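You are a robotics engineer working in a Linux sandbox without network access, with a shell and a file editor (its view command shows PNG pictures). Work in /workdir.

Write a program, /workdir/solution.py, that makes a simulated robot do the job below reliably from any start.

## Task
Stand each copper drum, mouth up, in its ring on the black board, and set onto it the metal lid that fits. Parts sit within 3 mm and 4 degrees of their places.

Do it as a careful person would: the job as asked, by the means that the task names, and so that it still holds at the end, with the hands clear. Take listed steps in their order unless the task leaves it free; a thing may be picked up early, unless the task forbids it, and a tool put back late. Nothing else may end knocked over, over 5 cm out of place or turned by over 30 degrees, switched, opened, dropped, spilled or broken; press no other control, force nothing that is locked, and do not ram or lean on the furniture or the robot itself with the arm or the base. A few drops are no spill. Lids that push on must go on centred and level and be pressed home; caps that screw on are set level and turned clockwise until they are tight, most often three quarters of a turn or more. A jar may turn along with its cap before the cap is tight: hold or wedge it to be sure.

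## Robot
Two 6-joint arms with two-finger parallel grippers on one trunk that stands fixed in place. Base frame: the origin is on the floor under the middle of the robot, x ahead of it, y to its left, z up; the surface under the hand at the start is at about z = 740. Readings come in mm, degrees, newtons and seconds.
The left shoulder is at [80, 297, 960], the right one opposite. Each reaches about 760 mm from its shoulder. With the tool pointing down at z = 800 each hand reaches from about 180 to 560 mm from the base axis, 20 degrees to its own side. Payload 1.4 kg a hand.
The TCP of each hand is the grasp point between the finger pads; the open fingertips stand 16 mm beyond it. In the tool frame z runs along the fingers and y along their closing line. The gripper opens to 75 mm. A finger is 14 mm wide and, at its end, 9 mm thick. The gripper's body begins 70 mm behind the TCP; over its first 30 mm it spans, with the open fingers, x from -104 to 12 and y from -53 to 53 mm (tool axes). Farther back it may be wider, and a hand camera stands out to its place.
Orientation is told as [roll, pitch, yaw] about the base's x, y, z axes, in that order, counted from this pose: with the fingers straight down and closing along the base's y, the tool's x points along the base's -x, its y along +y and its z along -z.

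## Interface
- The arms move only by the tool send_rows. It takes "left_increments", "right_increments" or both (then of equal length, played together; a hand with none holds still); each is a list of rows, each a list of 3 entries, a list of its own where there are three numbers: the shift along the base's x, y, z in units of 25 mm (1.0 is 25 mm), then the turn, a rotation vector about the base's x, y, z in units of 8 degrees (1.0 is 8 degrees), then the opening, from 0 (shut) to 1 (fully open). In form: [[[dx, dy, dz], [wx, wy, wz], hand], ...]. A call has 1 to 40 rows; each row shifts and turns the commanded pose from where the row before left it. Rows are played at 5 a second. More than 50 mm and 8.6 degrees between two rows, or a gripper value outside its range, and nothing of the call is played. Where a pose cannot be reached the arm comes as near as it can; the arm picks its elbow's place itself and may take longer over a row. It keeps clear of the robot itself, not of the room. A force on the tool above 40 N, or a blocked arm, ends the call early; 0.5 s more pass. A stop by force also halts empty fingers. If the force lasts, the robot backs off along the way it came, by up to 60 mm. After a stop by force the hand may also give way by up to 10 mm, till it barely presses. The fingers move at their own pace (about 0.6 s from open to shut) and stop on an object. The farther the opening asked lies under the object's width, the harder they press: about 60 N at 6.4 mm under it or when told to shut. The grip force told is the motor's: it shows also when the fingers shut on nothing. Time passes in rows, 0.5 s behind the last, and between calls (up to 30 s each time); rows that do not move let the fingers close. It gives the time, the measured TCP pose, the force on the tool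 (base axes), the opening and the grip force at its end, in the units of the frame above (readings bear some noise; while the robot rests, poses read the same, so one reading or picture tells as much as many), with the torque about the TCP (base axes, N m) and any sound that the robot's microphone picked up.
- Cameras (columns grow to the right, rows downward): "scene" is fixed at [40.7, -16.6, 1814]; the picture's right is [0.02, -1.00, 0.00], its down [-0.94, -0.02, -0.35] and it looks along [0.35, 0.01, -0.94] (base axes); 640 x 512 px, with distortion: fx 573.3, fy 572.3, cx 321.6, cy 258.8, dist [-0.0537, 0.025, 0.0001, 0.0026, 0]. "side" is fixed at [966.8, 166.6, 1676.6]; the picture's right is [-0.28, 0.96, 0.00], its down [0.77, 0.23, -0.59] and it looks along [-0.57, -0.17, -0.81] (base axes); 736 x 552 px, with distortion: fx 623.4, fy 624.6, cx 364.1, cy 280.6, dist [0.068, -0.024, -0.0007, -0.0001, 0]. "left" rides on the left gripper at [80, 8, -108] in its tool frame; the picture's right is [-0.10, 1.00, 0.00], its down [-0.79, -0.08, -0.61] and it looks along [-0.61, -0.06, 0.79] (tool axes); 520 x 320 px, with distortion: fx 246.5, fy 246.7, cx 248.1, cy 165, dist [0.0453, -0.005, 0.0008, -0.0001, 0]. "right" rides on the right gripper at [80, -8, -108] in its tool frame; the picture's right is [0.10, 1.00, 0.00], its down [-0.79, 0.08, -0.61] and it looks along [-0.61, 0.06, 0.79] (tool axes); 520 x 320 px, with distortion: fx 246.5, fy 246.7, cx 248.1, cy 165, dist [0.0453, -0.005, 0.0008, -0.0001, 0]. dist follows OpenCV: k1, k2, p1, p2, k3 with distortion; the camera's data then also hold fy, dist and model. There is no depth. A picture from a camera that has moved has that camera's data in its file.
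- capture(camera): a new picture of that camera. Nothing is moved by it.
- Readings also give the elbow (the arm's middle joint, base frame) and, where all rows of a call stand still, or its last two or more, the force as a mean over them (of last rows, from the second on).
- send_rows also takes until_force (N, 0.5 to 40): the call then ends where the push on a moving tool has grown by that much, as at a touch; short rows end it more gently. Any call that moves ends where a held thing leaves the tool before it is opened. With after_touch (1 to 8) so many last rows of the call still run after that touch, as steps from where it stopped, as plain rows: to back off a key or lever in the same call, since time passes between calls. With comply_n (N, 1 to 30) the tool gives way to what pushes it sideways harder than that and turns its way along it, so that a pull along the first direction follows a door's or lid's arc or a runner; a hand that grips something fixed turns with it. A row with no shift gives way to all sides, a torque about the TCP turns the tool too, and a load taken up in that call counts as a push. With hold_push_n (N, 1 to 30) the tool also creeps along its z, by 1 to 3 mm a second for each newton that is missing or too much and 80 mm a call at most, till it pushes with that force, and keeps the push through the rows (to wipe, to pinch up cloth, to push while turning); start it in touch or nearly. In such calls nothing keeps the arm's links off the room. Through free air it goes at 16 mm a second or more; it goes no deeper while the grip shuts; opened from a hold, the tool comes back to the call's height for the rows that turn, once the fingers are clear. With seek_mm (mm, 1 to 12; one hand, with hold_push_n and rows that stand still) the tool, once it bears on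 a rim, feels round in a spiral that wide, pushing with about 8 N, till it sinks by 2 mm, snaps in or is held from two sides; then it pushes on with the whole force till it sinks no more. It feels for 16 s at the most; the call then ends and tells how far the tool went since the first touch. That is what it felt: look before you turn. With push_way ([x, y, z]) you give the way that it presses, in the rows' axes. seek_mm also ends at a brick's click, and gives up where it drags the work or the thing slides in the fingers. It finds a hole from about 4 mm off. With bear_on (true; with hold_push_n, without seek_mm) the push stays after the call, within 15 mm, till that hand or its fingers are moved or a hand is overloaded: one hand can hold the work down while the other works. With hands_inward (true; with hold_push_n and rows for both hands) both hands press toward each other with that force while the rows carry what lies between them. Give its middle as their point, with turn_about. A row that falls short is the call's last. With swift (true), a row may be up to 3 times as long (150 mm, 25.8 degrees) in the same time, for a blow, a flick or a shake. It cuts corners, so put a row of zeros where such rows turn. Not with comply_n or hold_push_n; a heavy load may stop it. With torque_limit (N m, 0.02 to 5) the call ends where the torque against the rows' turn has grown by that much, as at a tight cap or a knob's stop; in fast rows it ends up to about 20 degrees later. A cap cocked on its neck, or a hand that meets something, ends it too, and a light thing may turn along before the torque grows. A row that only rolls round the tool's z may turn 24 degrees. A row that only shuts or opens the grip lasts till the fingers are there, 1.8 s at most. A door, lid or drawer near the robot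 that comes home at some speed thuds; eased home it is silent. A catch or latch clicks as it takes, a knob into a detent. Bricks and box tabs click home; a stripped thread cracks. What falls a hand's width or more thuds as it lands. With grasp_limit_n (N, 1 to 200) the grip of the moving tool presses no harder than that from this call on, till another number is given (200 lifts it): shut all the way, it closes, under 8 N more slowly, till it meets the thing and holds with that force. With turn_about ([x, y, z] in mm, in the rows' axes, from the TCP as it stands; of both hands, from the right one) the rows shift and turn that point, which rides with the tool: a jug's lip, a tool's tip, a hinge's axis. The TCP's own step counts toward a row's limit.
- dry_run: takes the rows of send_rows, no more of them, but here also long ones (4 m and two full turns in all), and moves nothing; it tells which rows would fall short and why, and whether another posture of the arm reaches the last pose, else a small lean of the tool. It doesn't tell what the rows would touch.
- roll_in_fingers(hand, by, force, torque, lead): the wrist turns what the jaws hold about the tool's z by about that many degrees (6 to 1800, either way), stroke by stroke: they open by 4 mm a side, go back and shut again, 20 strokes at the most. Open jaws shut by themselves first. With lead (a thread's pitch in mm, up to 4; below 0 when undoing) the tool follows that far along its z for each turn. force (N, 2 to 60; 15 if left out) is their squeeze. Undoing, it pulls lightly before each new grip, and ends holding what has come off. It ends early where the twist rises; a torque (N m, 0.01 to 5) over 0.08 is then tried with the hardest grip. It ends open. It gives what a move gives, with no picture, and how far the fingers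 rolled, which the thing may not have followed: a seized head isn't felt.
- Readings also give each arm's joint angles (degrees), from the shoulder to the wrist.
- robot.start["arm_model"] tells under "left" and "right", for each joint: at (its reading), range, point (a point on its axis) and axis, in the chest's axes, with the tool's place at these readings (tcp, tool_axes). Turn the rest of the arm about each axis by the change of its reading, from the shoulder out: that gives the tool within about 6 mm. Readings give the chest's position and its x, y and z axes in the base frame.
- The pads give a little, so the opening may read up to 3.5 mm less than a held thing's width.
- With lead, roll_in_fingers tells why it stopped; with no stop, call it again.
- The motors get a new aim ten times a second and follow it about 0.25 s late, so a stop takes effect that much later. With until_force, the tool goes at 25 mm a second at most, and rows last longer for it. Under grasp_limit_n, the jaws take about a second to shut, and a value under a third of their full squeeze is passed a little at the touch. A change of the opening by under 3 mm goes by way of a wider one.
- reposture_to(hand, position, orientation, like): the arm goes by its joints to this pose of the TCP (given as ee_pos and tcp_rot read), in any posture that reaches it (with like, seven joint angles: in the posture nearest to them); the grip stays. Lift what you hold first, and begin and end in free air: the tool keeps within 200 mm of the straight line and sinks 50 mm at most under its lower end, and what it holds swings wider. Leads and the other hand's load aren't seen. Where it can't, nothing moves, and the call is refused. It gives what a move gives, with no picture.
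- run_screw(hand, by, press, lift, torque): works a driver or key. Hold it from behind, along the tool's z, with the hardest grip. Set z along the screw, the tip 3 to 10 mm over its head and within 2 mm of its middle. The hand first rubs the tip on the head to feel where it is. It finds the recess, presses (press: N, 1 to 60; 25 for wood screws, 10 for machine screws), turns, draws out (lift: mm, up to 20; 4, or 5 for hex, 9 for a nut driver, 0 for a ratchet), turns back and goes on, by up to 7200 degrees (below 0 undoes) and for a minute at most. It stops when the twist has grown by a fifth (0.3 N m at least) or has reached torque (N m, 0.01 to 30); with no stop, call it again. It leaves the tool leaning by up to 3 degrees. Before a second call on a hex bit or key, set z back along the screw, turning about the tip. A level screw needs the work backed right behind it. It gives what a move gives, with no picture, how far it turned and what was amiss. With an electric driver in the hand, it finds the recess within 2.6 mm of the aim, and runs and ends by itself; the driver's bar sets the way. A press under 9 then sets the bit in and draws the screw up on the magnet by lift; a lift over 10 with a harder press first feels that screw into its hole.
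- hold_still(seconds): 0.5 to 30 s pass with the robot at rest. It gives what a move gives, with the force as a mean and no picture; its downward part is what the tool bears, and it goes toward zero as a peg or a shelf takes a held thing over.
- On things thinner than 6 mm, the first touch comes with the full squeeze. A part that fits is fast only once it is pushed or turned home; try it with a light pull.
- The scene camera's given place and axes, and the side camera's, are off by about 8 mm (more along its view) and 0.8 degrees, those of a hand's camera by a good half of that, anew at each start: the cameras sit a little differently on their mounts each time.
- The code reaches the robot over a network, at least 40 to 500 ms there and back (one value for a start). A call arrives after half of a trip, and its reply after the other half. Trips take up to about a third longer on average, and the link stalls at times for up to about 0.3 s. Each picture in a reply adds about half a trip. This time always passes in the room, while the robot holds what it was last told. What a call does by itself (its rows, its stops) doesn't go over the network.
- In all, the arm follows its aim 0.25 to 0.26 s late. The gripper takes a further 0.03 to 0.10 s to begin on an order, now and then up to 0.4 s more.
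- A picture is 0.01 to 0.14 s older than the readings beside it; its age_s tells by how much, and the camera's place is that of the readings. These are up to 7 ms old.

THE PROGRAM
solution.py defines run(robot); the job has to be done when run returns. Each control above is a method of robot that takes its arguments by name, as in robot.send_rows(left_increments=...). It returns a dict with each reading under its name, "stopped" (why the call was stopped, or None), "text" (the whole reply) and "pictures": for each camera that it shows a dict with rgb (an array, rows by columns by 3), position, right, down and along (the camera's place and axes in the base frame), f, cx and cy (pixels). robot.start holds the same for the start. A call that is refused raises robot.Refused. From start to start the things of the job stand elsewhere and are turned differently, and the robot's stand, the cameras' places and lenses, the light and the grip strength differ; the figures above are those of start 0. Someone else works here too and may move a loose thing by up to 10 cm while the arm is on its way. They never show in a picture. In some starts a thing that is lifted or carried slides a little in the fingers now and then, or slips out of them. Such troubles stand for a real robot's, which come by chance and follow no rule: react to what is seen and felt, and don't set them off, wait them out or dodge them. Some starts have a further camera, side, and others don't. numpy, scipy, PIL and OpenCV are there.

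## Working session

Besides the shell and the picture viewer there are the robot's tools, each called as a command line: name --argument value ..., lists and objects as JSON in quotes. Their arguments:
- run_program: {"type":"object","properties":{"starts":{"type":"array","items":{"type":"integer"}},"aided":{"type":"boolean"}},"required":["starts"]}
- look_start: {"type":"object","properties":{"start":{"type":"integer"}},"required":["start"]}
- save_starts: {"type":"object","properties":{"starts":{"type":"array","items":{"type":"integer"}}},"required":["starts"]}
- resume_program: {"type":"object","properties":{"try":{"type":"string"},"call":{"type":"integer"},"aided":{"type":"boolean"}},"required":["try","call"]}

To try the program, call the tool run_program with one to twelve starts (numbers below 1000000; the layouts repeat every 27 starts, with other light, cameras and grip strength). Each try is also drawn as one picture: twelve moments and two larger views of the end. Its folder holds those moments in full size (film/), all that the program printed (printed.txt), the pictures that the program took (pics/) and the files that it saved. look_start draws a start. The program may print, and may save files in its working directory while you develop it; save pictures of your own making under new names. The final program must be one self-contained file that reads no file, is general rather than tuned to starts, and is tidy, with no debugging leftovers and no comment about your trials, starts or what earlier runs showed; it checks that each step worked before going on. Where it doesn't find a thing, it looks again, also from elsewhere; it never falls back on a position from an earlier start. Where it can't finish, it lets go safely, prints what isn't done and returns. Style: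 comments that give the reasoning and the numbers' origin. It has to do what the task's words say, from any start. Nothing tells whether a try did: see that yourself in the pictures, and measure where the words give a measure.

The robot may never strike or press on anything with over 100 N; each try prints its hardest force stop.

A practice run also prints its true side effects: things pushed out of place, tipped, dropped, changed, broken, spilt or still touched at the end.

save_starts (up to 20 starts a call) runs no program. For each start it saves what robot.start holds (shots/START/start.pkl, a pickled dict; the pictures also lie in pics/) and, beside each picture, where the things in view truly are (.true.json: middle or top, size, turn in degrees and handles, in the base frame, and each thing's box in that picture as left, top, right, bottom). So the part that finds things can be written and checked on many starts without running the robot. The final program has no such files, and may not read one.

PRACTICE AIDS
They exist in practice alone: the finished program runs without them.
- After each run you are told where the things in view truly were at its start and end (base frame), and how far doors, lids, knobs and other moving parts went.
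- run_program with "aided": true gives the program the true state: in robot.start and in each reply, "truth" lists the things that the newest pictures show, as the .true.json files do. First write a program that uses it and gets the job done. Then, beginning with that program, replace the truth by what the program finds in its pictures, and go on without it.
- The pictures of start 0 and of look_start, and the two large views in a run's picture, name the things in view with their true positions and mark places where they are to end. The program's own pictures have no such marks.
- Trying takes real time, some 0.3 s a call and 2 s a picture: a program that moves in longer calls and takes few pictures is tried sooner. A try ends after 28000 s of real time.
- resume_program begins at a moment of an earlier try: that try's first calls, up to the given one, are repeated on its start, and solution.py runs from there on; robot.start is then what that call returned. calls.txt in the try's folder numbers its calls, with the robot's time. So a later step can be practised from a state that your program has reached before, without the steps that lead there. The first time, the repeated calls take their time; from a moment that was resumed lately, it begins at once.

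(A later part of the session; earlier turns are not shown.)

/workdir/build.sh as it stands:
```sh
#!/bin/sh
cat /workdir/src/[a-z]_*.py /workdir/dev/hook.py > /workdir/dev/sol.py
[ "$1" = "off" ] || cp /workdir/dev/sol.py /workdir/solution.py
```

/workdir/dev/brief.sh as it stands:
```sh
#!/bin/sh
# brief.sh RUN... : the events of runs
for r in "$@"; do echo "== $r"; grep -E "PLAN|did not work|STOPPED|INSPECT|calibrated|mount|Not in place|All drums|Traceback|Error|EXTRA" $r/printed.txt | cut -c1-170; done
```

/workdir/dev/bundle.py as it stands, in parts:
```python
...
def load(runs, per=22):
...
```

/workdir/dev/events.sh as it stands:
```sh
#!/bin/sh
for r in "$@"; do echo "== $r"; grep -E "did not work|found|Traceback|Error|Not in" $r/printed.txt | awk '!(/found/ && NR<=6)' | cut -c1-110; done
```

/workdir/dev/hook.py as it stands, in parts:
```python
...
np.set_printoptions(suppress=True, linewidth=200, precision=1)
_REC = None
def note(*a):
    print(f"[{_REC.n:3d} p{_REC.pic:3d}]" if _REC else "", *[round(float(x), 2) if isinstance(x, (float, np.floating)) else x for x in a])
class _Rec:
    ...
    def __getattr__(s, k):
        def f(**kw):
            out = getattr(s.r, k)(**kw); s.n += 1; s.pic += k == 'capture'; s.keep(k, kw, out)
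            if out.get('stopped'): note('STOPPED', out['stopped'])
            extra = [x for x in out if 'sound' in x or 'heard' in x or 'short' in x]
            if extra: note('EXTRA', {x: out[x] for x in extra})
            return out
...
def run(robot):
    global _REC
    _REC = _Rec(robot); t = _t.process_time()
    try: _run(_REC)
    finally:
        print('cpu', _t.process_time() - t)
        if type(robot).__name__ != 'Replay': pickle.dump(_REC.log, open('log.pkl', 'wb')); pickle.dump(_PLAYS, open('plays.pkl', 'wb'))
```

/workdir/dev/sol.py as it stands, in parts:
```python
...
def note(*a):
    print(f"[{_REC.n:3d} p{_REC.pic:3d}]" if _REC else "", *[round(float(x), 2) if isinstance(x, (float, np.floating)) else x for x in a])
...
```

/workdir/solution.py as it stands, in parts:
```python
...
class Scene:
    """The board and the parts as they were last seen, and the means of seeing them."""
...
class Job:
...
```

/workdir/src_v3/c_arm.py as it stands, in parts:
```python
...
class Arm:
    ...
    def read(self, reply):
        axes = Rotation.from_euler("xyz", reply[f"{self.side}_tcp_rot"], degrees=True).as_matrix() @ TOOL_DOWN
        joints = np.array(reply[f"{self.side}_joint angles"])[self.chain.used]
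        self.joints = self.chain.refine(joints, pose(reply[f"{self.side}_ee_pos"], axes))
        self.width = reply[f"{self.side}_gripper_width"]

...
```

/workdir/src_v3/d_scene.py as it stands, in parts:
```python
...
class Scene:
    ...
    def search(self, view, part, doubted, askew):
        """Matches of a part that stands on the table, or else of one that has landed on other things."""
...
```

```bash
cd /workdir && cat > dev/final.py <<'EOF'
"""final.py [path]: src/* without the note() lines"""
import glob, sys, ast, re
text = ''.join(open(f).read() for f in sorted(glob.glob('/workdir/src/[a-z]_*.py')))
text = ''.join(l for l in text.splitlines(True) if not l.lstrip().startswith('note('))
assert not re.search(r'\bnote\b', text); tree = ast.parse(text)
for i, l in enumerate(text.splitlines(), 1):
    if len(l) > 120 or l != l.rstrip(): print('long', i, len(l), l.strip()[:70])
names = [n.id for n in ast.walk(tree) if isinstance(n, ast.Name) and isinstance(n.ctx, ast.Load)] + [n.attr for n in ast.walk(tree) if isinstance(n, ast.Attribute) and isinstance(n.ctx, ast.Load)]
for n in ast.walk(tree):
    defs = [n.name] if isinstance(n, (ast.FunctionDef, ast.ClassDef)) else [n.id] if isinstance(n, ast.Name) and isinstance(n.ctx, ast.Store) else [a.asname or a.name for a in n.names] if isinstance(n, (ast.Import, ast.ImportFrom)) else [n.attr] if isinstance(n, ast.Attribute) and isinstance(n.ctx, ast.Store) else []
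    for d in defs:
        if d not in names and not d.startswith('_') and d != 'run': print('unused', d, n.lineno)
open(sys.argv[1] if len(sys.argv) > 1 else '/workdir/dev/final_out.py', 'w').write(text); print(len(text.splitlines()), 'lines')
EOF
python3 dev/final.py; python3 -m pyflakes dev/final_out.py 2>&1 | head; python3 - <<'EOF'
import pickle
L=pickle.load(open('/workdir/runs/013_start22/log.pkl','rb'))
print(list(L[0][2].keys()))
EOF
```

```text
long 283 123 return [Tube(frame, self.radius - 3.5, self.radius, 5.0, self.height),
long 446 126 tolerance = np.maximum(0.9, 0.8 * self.focal[0] / np.linalg.norm(carry
long 461 122 LEAST_ELBOW = 36.0                               # the arm is straight
long 777 123 return [tube if apart(tube.frame, part.pose) < tube.inner else Tube(tu
long 808 126 return max((view.fit(self.board_edges, start, start, [25, 25, 25, 4, 4
long 809 124 for start in view.candidates(self.board_edges, frames, 4.0, (), 6, 8.0
long 846 122 best = max(seen.values() or [self.match_board(view, frames) for view i
long 915 121 step = 7.0 if part.is_drum else 10.0                                # 
long 947 127 if part in doubted and credit > FOUND and not covered(part) and all(ap
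long 1024 122 GRIP_DEPTH = 4.0                                 # of the TCP under a 
long 1104 123 best = Plan(arm, frames[index], yaws[taking[index].argmin()], yaws[lea
long 1292 122 cost = awkwardness(arm, part, spots @ inverse(in_hand), self.scene.obs
unused UPPER_ARM 460
unused WRIST_SWAY 460
1343 lines
python3.13: No module named pyflakes
['stopped', 'text', 'time_s', 'left_ee_pos', 'left_tcp_rot', 'left_wrist_force', 'left_torque', 'left_gripper_width', 'left_grasp_force', 'left_joint angles', 'left_elbow', 'right_ee_pos', 'right_tcp_rot', 'right_wrist_force', 'right_torque', 'right_gripper_width', 'right_grasp_force', 'right_joint angles', 'right_elbow', 'chest position', 'chest axes', 'pictures', 'arm_model']
```

```bash
cd /workdir && python3 - <<'EOF'
s=open('dev/hook.py').read()
s=s.replace('''def note(*a):
    print(''','''_NOTES = []
_print = print
def print(*a):
    _NOTES.append(' '.join(map(str, a)))
    if _REC is None or type(_REC.r).__name__ == 'Replay' or not str(a[0]).startswith('['): _print(*a)
def note(*a):
    print(''')
s=s.replace("if type(robot).__name__ != 'Replay': pickle.dump(","if type(robot).__name__ != 'Replay': open('notes.txt', 'w').write('\\n'.join(_NOTES) + '\\n'); pickle.dump(")
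s=s.replace("            out = getattr(s.r, k)(**kw);","            kw = _TAMPER(k, kw); out = getattr(s.r, k)(**kw);")
s=s.replace("_REC = None\n","_REC = None\n_TAMPER = lambda k, kw: kw\n",1)
open('dev/hook.py','w').write(s)
EOF
cat > dev/drop.py <<'EOF'

# ======== practice test of the recovery: let parts fall on their way
_rng = None; _DROP = [None]; _DONE = set(); _CHANCE = 0.45
_carry = Job.carry
def _cy(self, end, hover):
    global _rng
    _rng = _rng or np.random.default_rng(int(abs(self.scene.board[0, 3] * 1000)))
    part = self.held[1]
    if part.name not in _DONE and hover > 30:
        _DONE.add(part.name)
        if _rng.random() < _CHANCE: _DROP[0] = _rng.uniform(0.35, 0.85); note('FORCED DROP', part.name, _DROP[0])
    try: _carry(self, end, hover)
    finally: _DROP[0] = None
Job.carry = _cy
def _TAMPER(k, kw):
    if k == 'send_rows' and _DROP[0]:
        (key, rows), = kw.items()
        if np.linalg.norm(np.sum([r[0] for r in rows], 0)[:2]) * 25 > 80:
            i = int(_DROP[0] * len(rows)) - 2; _DROP[0] = None
            return {key: [[r[0], r[1], 0.65 if n >= i else r[2]] for n, r in enumerate(rows)]}
    return kw
_survey = Scene.survey
def _sv(self):
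    _survey(self); t = _REC.log[-1][2].get('truth') or next((o.get('truth') for _, _, o in _REC.log[::-1] if o.get('truth')), None)
    note('TRUTH', t and [(x['name'][:1] + x['name'].split()[-1][:1], x.get('centre')) for x in t])
Scene.survey = _sv
EOF
sed -i 's#$r/printed.txt#$(ls $r/notes.txt $r/printed.txt 2>/dev/null | head -1)#' dev/events.sh dev/brief.sh; sed -i 's/did not work|found/did not work|FORCED|found/' dev/events.sh; ./build.sh; cat dev/drop.py >> solution.py; head -c 900 shots/0/pics/000_scene.true.json 2>/dev/null || ls shots/0 shots/0/pics
```

```text
{"time_s": 0.0, "things": [{"name": "small sample drum", "centre": [364.0, 347.0, 766.0], "size": [93.0, 93.0, 52.0], "yaw": -102.0, "tilt": 0, "foot_top_z": [740.0, 792.0], "box": [107, 261, 160, 308]}, {"name": "small sample lid", "centre": [494.0, -105.0, 764.0], "size": [97.0, 97.0, 49.0], "yaw": -90.0, "tilt": 0, "foot_top_z": [740.0, 789.0], "handles": [[494.0, -105.0, 781.0]], "box": [346, 209, 394, 253]}, {"name": "medium sample drum", "centre": [527.0, 267.0, 770.0], "size": [107.0, 107.0, 60.0], "yaw": 7.0, "tilt": 0, "foot_top_z": [740.0, 800.0], "box": [155, 177, 212, 235]}, {"name": "medium sample lid", "centre": [439.0, -393.0, 764.0], "size": [111.0, 111.0, 49.0], "yaw": 138.0, "tilt": 0, "foot_top_z": [740.0, 789.0], "handles": [[439.0, -393.0, 781.0]], "box": [486, 233, 532, 285]}, {"name": "large sample drum", "centre": [505.0, 37.0, 774.0], "size": [123.0, 123.0, 68.0]
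```

```bash
cd /workdir && sed -i "s/x.get('centre')) for x in t/x.get('centre'), x.get('tilt')) for x in t/" dev/drop.py && ./build.sh && cat dev/drop.py >> solution.py
```

```text
(no output)
```

run_program --starts '[200,201,202,203,204,205]' --aided true

```text
start 200: the program ran to its end; ended at 550 s after 337 calls; force stops 0; side effects: none; picture: runs/014_start200/film.png
truly, at the start (base frame, mm): small sample drum middle [404.0, 150.0, 766.0], turned 132.0 degrees; small sample lid middle [526.0, -356.0, 764.0], turned -108.0 degrees; medium sample drum middle [626.0, 58.0, 770.0], turned 102.0 degrees; medium sample lid middle [395.0, -592.0, 764.0], turned -126.0 degrees; large sample drum middle [534.0, -131.0, 774.0], turned -91.0 degrees; large sample lid middle [610.0, -516.0, 764.0], turned 69.0 degrees
truly, at the end (base frame, mm): small sample drum middle [374.0, -70.0, 774.0], turned 138.0 degrees; small sample lid middle [373.0, -71.0, 817.0], turned -118.0 degrees; medium sample drum middle [374.0, -197.0, 778.0], turned 45.0 degrees; medium sample lid middle [373.0, -196.0, 825.0], turned -76.0 degrees; large sample drum middle [373.0, -334.0, 782.0], turned -88.0 degrees; large sample lid middle [373.0, -334.0, 833.0], turned 89.0 degrees
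A step did not work: the medium drum is not to be seen in the hand.
A step did not work: the large drum is not to be seen in the hand.
All drums stand in their rings with their lids on.
cpu 96.03960611000001

start 201: the program ran to its end; ended at 1148 s after 351 calls; force stops 0; side effects: none; picture: runs/014_start201/film.png
truly, at the start (base frame, mm): small sample drum middle [355.0, 95.0, 766.0], turned 156.0 degrees; small sample lid middle [505.0, -283.0, 764.0], turned -88.0 degrees; medium sample drum middle [488.0, 180.0, 770.0], turned -133.0 degrees; medium sample lid middle [328.0, -515.0, 764.0], turned -17.0 degrees; large sample drum middle [505.0, -105.0, 774.0], turned -90.0 degrees; large sample lid middle [568.0, -478.0, 764.0], turned -41.0 degrees
truly, at the end (base frame, mm): small sample drum middle [337.0, -37.0, 774.0], turned 175.0 degrees; small sample lid middle [571.0, -118.0, 768.0], turned -112.0 degrees; medium sample drum middle [338.0, -159.0, 778.0], turned -73.0 degrees; medium sample lid middle [339.0, -158.0, 825.0], turned 31.0 degrees; large sample drum middle [338.0, -300.0, 782.0], turned -99.0 degrees; large sample lid middle [338.0, -299.0, 833.0], turned 79.0 degrees
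A step did not work: the small drum is not to be seen in the hand.
A step did not work: the small drum is not to be seen in the hand.
A step did not work: the large drum is not to be seen in the hand.
A step did not work: the small lid is not to be seen in the hand.
A step did not work: the small lid is not where it was seen.
A step did not work: the small lid is not where it was seen.
A step did not work: the small lid is not where it was seen.
A step did not work: the small lid is not where it was seen.
A step did not work: the fingers shut on nothing at the small lid.
A step did not work: the small lid is not where it was seen.
A step did not work: the small lid is not where it was seen.
A step did not work: the small lid is not where it was seen.
A step did not work: the small lid is not where it was seen.
Not in place: small lid.
cpu 1199.922116405

start 202: the program ran to its end; ended at 386 s after 218 calls; force stops 0; side effects: none; picture: runs/014_start202/film.png
truly, at the start (base frame, mm): small sample drum middle [306.0, 109.0, 766.0], turned 28.0 degrees; small sample lid middle [455.0, -294.0, 764.0], turned -95.0 degrees; medium sample drum middle [500.0, 35.0, 770.0], turned -125.0 degrees; medium sample lid middle [288.0, -589.0, 764.0], turned 49.0 degrees; large sample drum middle [470.0, -140.0, 774.0], turned -90.0 degrees; large sample lid middle [534.0, -451.0, 764.0], turned 27.0 degrees
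truly, at the end (base frame, mm): small sample drum middle [303.0, -72.0, 774.0], turned 38.0 degrees; small sample lid middle [302.0, -72.0, 817.0], turned -84.0 degrees; medium sample drum middle [302.0, -196.0, 778.0], turned -45.0 degrees; medium sample lid middle [302.0, -195.0, 825.0], turned 109.0 degrees; large sample drum middle [301.0, -333.0, 782.0], turned -88.0 degrees; large sample lid middle [301.0, -333.0, 833.0], turned 117.0 degrees
All drums stand in their rings with their lids on.
cpu 68.32107203999999

start 203: the program ran to its end; ended at 557 s after 321 calls; force stops 0; side effects: none; picture: runs/014_start203/film.png
truly, at the start (base frame, mm): small sample drum middle [439.0, 122.0, 766.0], turned 37.0 degrees; small sample lid middle [530.0, -334.0, 764.0], turned -75.0 degrees; medium sample drum middle [624.0, 39.0, 770.0], turned -113.0 degrees; medium sample lid middle [466.0, -592.0, 764.0], turned -38.0 degrees; large sample drum middle [540.0, -140.0, 774.0], turned -90.0 degrees; large sample lid middle [636.0, -506.0, 764.0], turned -129.0 degrees
truly, at the end (base frame, mm): small sample drum middle [374.0, -71.0, 774.0], turned 46.0 degrees; small sample lid middle [373.0, -71.0, 817.0], turned 15.0 degrees; medium sample drum middle [372.0, -196.0, 778.0], turned -135.0 degrees; medium sample lid middle [371.0, -197.0, 825.0], turned -100.0 degrees; large sample drum middle [372.0, -334.0, 782.0], turned -39.0 degrees; large sample lid middle [373.0, -334.0, 833.0], turned 17.0 degrees
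A step did not work: the medium drum is not where it was seen.
A step did not work: the large drum is not to be seen in the hand.
A step did not work: the right arm stopped in row 8 (right hand): the held thing left the tool; the commanded pose is now the measured one.
All drums stand in their rings with their lids on.
cpu 98.774789798

start 204: the program ran to its end; ended at 530 s after 308 calls; force stops 0; side effects: none; picture: runs/014_start204/film.png
truly, at the start (base frame, mm): small sample drum middle [304.0, 78.0, 766.0], turned -75.0 degrees; small sample lid middle [529.0, -282.0, 764.0], turned -90.0 degrees; medium sample drum middle [525.0, 120.0, 770.0], turned -85.0 degrees; medium sample lid middle [320.0, -500.0, 764.0], turned 27.0 degrees; large sample drum middle [540.0, -140.0, 774.0], turned -90.0 degrees; large sample lid middle [578.0, -396.0, 764.0], turned -120.0 degrees
truly, at the end (base frame, mm): small sample drum middle [373.0, -70.0, 774.0], turned -134.0 degrees; small sample lid middle [374.0, -71.0, 817.0], turned -150.0 degrees; medium sample drum middle [373.0, -197.0, 778.0], turned -179.0 degrees; medium sample lid middle [373.0, -197.0, 825.0], turned 73.0 degrees; large sample drum middle [373.0, -334.0, 782.0], turned -39.0 degrees; large sample lid middle [374.0, -333.0, 833.0], turned -8.0 degrees
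A step did not work: the small drum is not to be seen in the hand.
A step did not work: the small drum is not to be seen in the hand.
A step did not work: the large drum is not to be seen in the hand.
A step did not work: the large lid is not to be seen in the hand.
All drums stand in their rings with their lids on.
cpu 92.026313208

start 205: the program ran to its end; ended at 1860 s after 427 calls; force stops 0; side effects: none; picture: runs/014_start205/film.png
truly, at the start (base frame, mm): small sample drum middle [369.0, 102.0, 766.0], turned -100.0 degrees; small sample lid middle [459.0, -282.0, 764.0], turned -90.0 degrees; medium sample drum middle [520.0, 52.0, 770.0], turned 130.0 degrees; medium sample lid middle [308.0, -591.0, 764.0], turned -144.0 degrees; large sample drum middle [469.0, -133.0, 774.0], turned -90.0 degrees; large sample lid middle [487.0, -412.0, 764.0], turned -76.0 degrees
truly, at the end (base frame, mm): small sample drum middle [301.0, -71.0, 774.0], turned -83.0 degrees; small sample lid middle [488.0, -126.0, 768.0], turned -102.0 degrees; medium sample drum middle [302.0, -195.0, 778.0], turned 125.0 degrees; medium sample lid middle [301.0, -196.0, 825.0], turned -88.0 degrees; large sample drum middle [301.0, -333.0, 782.0], turned -131.0 degrees; large sample lid middle [301.0, -334.0, 833.0], turned -93.0 degrees
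A step did not work: the medium drum is not to be seen in the hand.
A step did not work: the medium drum is not to be seen in the hand.
A step did not work: the medium drum is not where it was seen.
A step did not work: the large lid is not to be seen in the hand.
A step did not work: the large lid is not to be seen in the hand.
A step did not work: the large lid is not where it was seen.
A step did not work: the large lid is not where it was seen.
A step did not work: the large lid is not where it was seen.
A step did not work: the small lid is not to be seen in the hand.
A step did not work: the small lid is not where it was seen.
A step did not work: the small lid is not where it was seen.
A step did not work: the small lid is not where it was seen.
A step did not work: the small lid is not where it was seen.
A step did not work: the small lid is not where it was seen.
A step did not work: the small lid is not where it was seen.
A step did not work: the small lid is not where it was seen.
A step did not work: the small lid is not where it was seen.
Not in place: small lid.
cpu 2161.3729813329996
```

```bash
cd /workdir; for r in runs/014_start20[01345]; do echo == $r; awk '/FORCED/{print; split($0,a,"DROP "); f=1} /did not work/{print substr($0,1,90)} /found/&&f{print} /TRUTH/&&f{ s=$0; n=split(s,b,"\\), \\("); o=""; for(i=1;i<=n;i++) if (b[i] !~ /, 0\)?\]?$/) o=o" "b[i]; if(o!="") print "   tilted:",o }' $r/notes.txt | cut -c1-160 | head -34; done
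```

```text
== runs/014_start200
[102 p 34] FORCED DROP medium drum 0.68
A step did not work: the medium drum is not to be seen in the hand.
[114 p 37]   found medium drum 0.81 [423.5 -94.5 800.3] 0.76
   tilted:  'md', [433.0, -89.0, 830.0], 1
[165 p 53] FORCED DROP large drum 0.36
A step did not work: the large drum is not to be seen in the hand.
[175 p 55]   found large drum 0.94 [ 513.2 -192.6  740. ] 0.0
== runs/014_start201
[ 43 p 17] FORCED DROP small drum 0.64
A step did not work: the small drum is not to be seen in the hand.
A step did not work: the small drum is not to be seen in the hand.
[ 56 p 20]   found small drum 0.91 [356.1 105.5 740. ] 0.0
[126 p 46] FORCED DROP large drum 0.64
A step did not work: the large drum is not to be seen in the hand.
[137 p 49]   found large drum 0.93 [ 465.8 -219.5  753.5] 10.75
   tilted:  'ld', [466.0, -219.0, 783.0], 11
[249 p 85] FORCED DROP small lid 0.82
A step did not work: the small lid is not to be seen in the hand.
[260 p 88]   found small lid 0.65 [ 335.4 -176.   872.2] 27.93
   tilted:  'sl', [571.0, -118.0, 768.0], 130
A step did not work: the small lid is not where it was seen.
[266 p 91]   found small lid 0.66 [ 317.6 -164.3  872.3] 28.79
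   tilted:  'sl', [571.0, -118.0, 768.0], 130
A step did not work: the small lid is not where it was seen.
[272 p 94]   found small lid 0.72 [ 365.4 -190.6  854. ] 10.81
   tilted:  'sl', [571.0, -118.0, 768.0], 130
A step did not work: the small lid is not where it was seen.
[278 p 97]   found small lid 0.62 [ 332.  -158.3  872.3] 42.63
   tilted:  'sl', [571.0, -118.0, 768.0], 130
A step did not work: the small lid is not where it was seen.
[284 p100]   found small lid 0.65 [ 350.2 -191.6  843.8] 11.63
   tilted:  'sl', [571.0, -118.0, 768.0], 130
A step did not work: the fingers shut on nothing at the small lid.
[303 p107]   found small lid 0.63 [ 355.8 -178.5  840.1] 10.36
   tilted:  'sl', [571.0, -118.0, 768.0], 130
A step did not work: the small lid is not where it was seen.
[315 p113]   found small lid 0.89 [ 328.6 -103.3  843.6] 2.2
   tilted:  'sl', [571.0, -118.0, 768.0], 130
A step did not work: the small lid is not where it was seen.
[323 p116]   found small lid 0.63 [ 366.3 -189.6  854. ] 11.36
   tilted:  'sl', [571.0, -118.0, 768.0], 130
A step did not work: the small lid is not where it was seen.
== runs/014_start203
A step did not work: the medium drum is not where it was seen.
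[137 p 47] FORCED DROP large drum 0.4
A step did not work: the large drum is not to be seen in the hand.
[147 p 49]   found large drum 0.92 [ 546.8 -172.1  740. ] 0.0
A step did not work: the right arm stopped in row 8 (right hand): the held thing left the 
[255 p 79]   found medium lid 0.94 [ 485.9 -580.4  740. ] 0.0
== runs/014_start204
[ 43 p 17] FORCED DROP small drum 0.54
A step did not work: the small drum is not to be seen in the hand.
A step did not work: the small drum is not to be seen in the hand.
[ 56 p 20]   found small drum 0.94 [323.4  47.2 740. ] 0.0
A step did not work: the large drum is not to be seen in the hand.
[171 p 57]   found large drum 0.94 [ 543.8 -138.3  740. ] 0.0
A step did not work: the large lid is not to be seen in the hand.
[223 p 75]   found large lid 0.94 [ 583.5 -390.5  740. ] 0.0
== runs/014_start205
A step did not work: the medium drum is not to be seen in the hand.
[ 91 p 31] FORCED DROP medium drum 0.57
A step did not work: the medium drum is not to be seen in the hand.
[102 p 34]   found medium drum 0.63 [ 470.8 -410.   798.3] 16.72
   tilted:  'md', [433.0, -37.0, 796.0], 59
A step did not work: the medium drum is not where it was seen.
   tilted:  'md', [433.0, -37.0, 796.0], 59
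[176 p 57]   found medium drum 0.85 [437.5 -24.  740. ] 0.0
[220 p 73] FORCED DROP large lid 0.57
A step did not work: the large lid is not to be seen in the hand.
A step did not work: the large lid is not to be seen in the hand.
[233 p 76]   found large lid 0.91 [ 429.8 -384.   740. ] 0.0
   tilted:  'll', [427.0, -384.0, 772.0], 8)]
A step did not work: the large lid is not where it was seen.
[240 p 78]   found large lid 0.8 [ 429.8 -384.   740. ] 0.0
   tilted:  'll', [427.0, -384.0, 772.0], 8)]
A step did not work: the large lid is not where it was seen.
[247 p 80]   found large lid 0.68 [ 429.8 -384.   740. ] 0.0
   tilted:  'll', [427.0, -384.0, 772.0], 8)]
A step did not work: the large lid is not where it was seen.
[255 p 83]   found large lid 0.77 [ 435.  -365.1  769.1] 8.92
   tilted:  'll', [427.0, -384.0, 772.0], 8)]
[320 p105] FORCED DROP small lid 0.82
A step did not work: the small lid is not to be seen in the hand.
[331 p108]   found small lid 0.68 [ 306.9 -219.5  872.1] 29.34
   tilted:  'sl', [488.0, -126.0, 768.0], 130
A step did not work: the small lid is not where it was seen.
[337 p111]   found small lid 0.65 [ 292.2 -202.6  872.1] 39.84
   tilted:  'sl', [488.0, -126.0, 768.0], 130
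A step did not work: the small lid is not where it was seen.
[343 p114]   found small lid 0.63 [ 310.8 -204.7  858.2] 41.75
   tilted:  'sl', [488.0, -126.0, 768.0], 130
A step did not work: the small lid is not where it was seen.
[349 p117]   found small lid 0.65 [ 334.2 -152.9  852.1] 8.09
```

View /workdir/runs/014_start205/film.png

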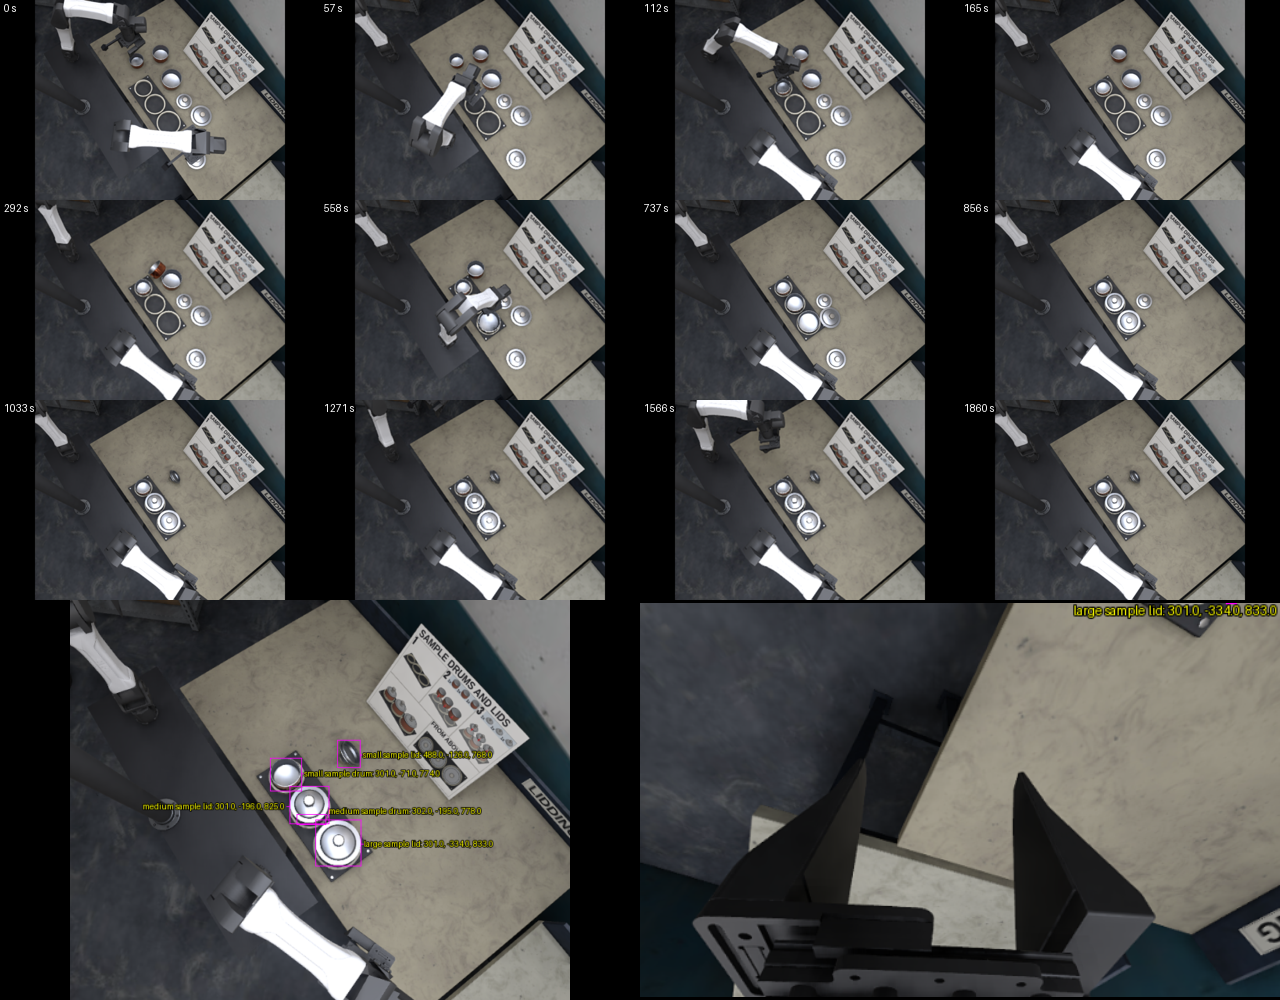

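```bash
cd /workdir && ls && wc -l src/* && cat build.sh && cat src/a_geometry.py
```

```text
build.sh
dev
pics
runs
shots
solution.py
src
src_v1
src_v2
src_v3
start0
summ.py
  103 src/a_geometry.py
  352 src/b_vision.py
  268 src/c_arm.py
  304 src/d_scene.py
  329 src/e_job.py
 1356 total
#!/bin/sh
cat /workdir/src/[a-z]_*.py /workdir/dev/hook.py > /workdir/dev/sol.py
[ "$1" = "off" ] || cp /workdir/dev/sol.py /workdir/solution.py
"""Stand three copper drums in their rings on the black board, then set a lid on each.

The readings of these soft arms are degrees off, so nothing is placed by the readings alone:
  1. The fixed cameras find the board and the parts roughly, by their round edges.
  2. Each hand looks at the board from a few sides. That tells its joints' zero errors, and the
     fingers in its picture tell where its camera really sits.
  3. A drum is wider than the jaws open and is taken by its wall; a lid is taken by its knob. The hand
     camera steers the grasp, then measures the held part and its seat in one picture until they agree.
  4. Each placed part is inspected. Whatever was moved, lost or badly seated is found and taken again.

Units: mm and degrees. A pose is a 4 x 4 matrix in the base frame; a part's origin is the middle of its
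underside, with z along its axis.
"""
from dataclasses import dataclass, replace

import cv2
import numpy as np
from scipy.ndimage import gaussian_filter1d
from scipy.optimize import least_squares
from scipy.spatial.transform import Rotation

TABLE_Z = 740.0                                  # from the robot's description
TOOL_DOWN = np.diag([-1.0, 1.0, -1.0])           # the tool's axes at roll = pitch = yaw = 0
UP = np.array([0.0, 0.0, 1.0])

# The parts' dimensions, measured in close pictures. Tuples run small, medium, large.
SIZES = ("small", "medium", "large")
DRUM_RADIUS = (46.5, 53.5, 61.5)                 # over the rolled rim
DRUM_HEIGHT = (52.0, 60.0, 68.0)
WALL_INSET = 2.0                                 # from that radius to the middle of the wall
LID_RADIUS = (48.5, 55.5, 63.5)
DOME_RADIUS = (37.7, 43.6, 50.3)
PLUG_HEIGHT = 7.0                                # the plug under a lid's flange, which enters the drum
KNOB_RADIUS, KNOB_MIDDLE, LID_HEIGHT = 16.0, 41.0, 49.0
DRUM_WEIGHT, LID_WEIGHT = (2.0, 2.6, 3.3), (1.0, 1.3, 1.6)      # N, from how far the arm sags
BOARD_HALF_WIDTH, BOARD_ENDS, BOARD_HEIGHT = 76.1, (-214.6, 185.7), 5.9
RING_Y = (124.6, 0.0, -138.6)                    # along the board, from its medium ring
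RING_MARGIN = 9.1                                # a ring's outer radius beyond its drum's
RING_FLOOR, RING_TOP = 8.0, 23.0                 # over the table


# ---------------------------------------------------------------- poses

def turn(vector):
    """Rotation matrices for rotation vectors in degrees."""
    vector = np.asarray(vector, float)
    matrix = Rotation.from_rotvec(vector.reshape(-1, 3), degrees=True).as_matrix()
    return matrix.reshape(vector.shape[:-1] + (3, 3))


def pose(position=(0, 0, 0), axes=np.eye(3)):
    position, axes = np.asarray(position, float), np.asarray(axes, float)
    out = np.zeros(np.broadcast_shapes(position.shape[:-1], axes.shape[:-2]) + (4, 4))
    out[..., :3, :3], out[..., :3, 3], out[..., 3, 3] = axes, position, 1.0
    return out


def inverse(frame):
    return np.linalg.inv(frame)


def carry_points(frame, points):
    return points @ np.swapaxes(frame[..., :3, :3], -1, -2) + frame[..., None, :3, 3]


def shifted(frame, by):
    return pose(frame[..., :3, 3] + by, frame[..., :3, :3])


def nudged(frame, step):
    """The pose shifted by step[:3] and turned about its own origin by step[3:], in base axes."""
    return pose(frame[..., :3, 3] + step[..., :3], turn(step[..., 3:]) @ frame[..., :3, :3])


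def difference(to, origin):
    """The step for which nudged(origin, step) is `to`."""
    rotation = to[..., :3, :3] @ np.swapaxes(origin[..., :3, :3], -1, -2)
    vector = Rotation.from_matrix(rotation.reshape(-1, 3, 3)).as_rotvec(degrees=True)
    return np.concatenate([to[..., :3, 3] - origin[..., :3, 3], vector.reshape(rotation.shape[:-1])], -1)


def angle_between(a, b):
    return np.degrees(np.arctan2(np.linalg.norm(np.cross(a, b)), a @ b))


def swing(a, b):
    """The least rotation that takes direction a to direction b."""
    axis = np.cross(a, b)
    return turn(axis / (np.linalg.norm(axis) + 1e-12) * angle_between(a, b))


def apart(a, b):
    """The distance between two poses as seen from above."""
    return np.linalg.norm(a[..., :2, 3] - b[..., :2, 3], axis=-1)


def grid(*ranges):
    return np.stack(np.meshgrid(*ranges, indexing="ij"), -1).reshape(-1, len(ranges)).astype(float)


def span(reach, step):
    return np.arange(-(reach // step), reach // step + 1) * step
```

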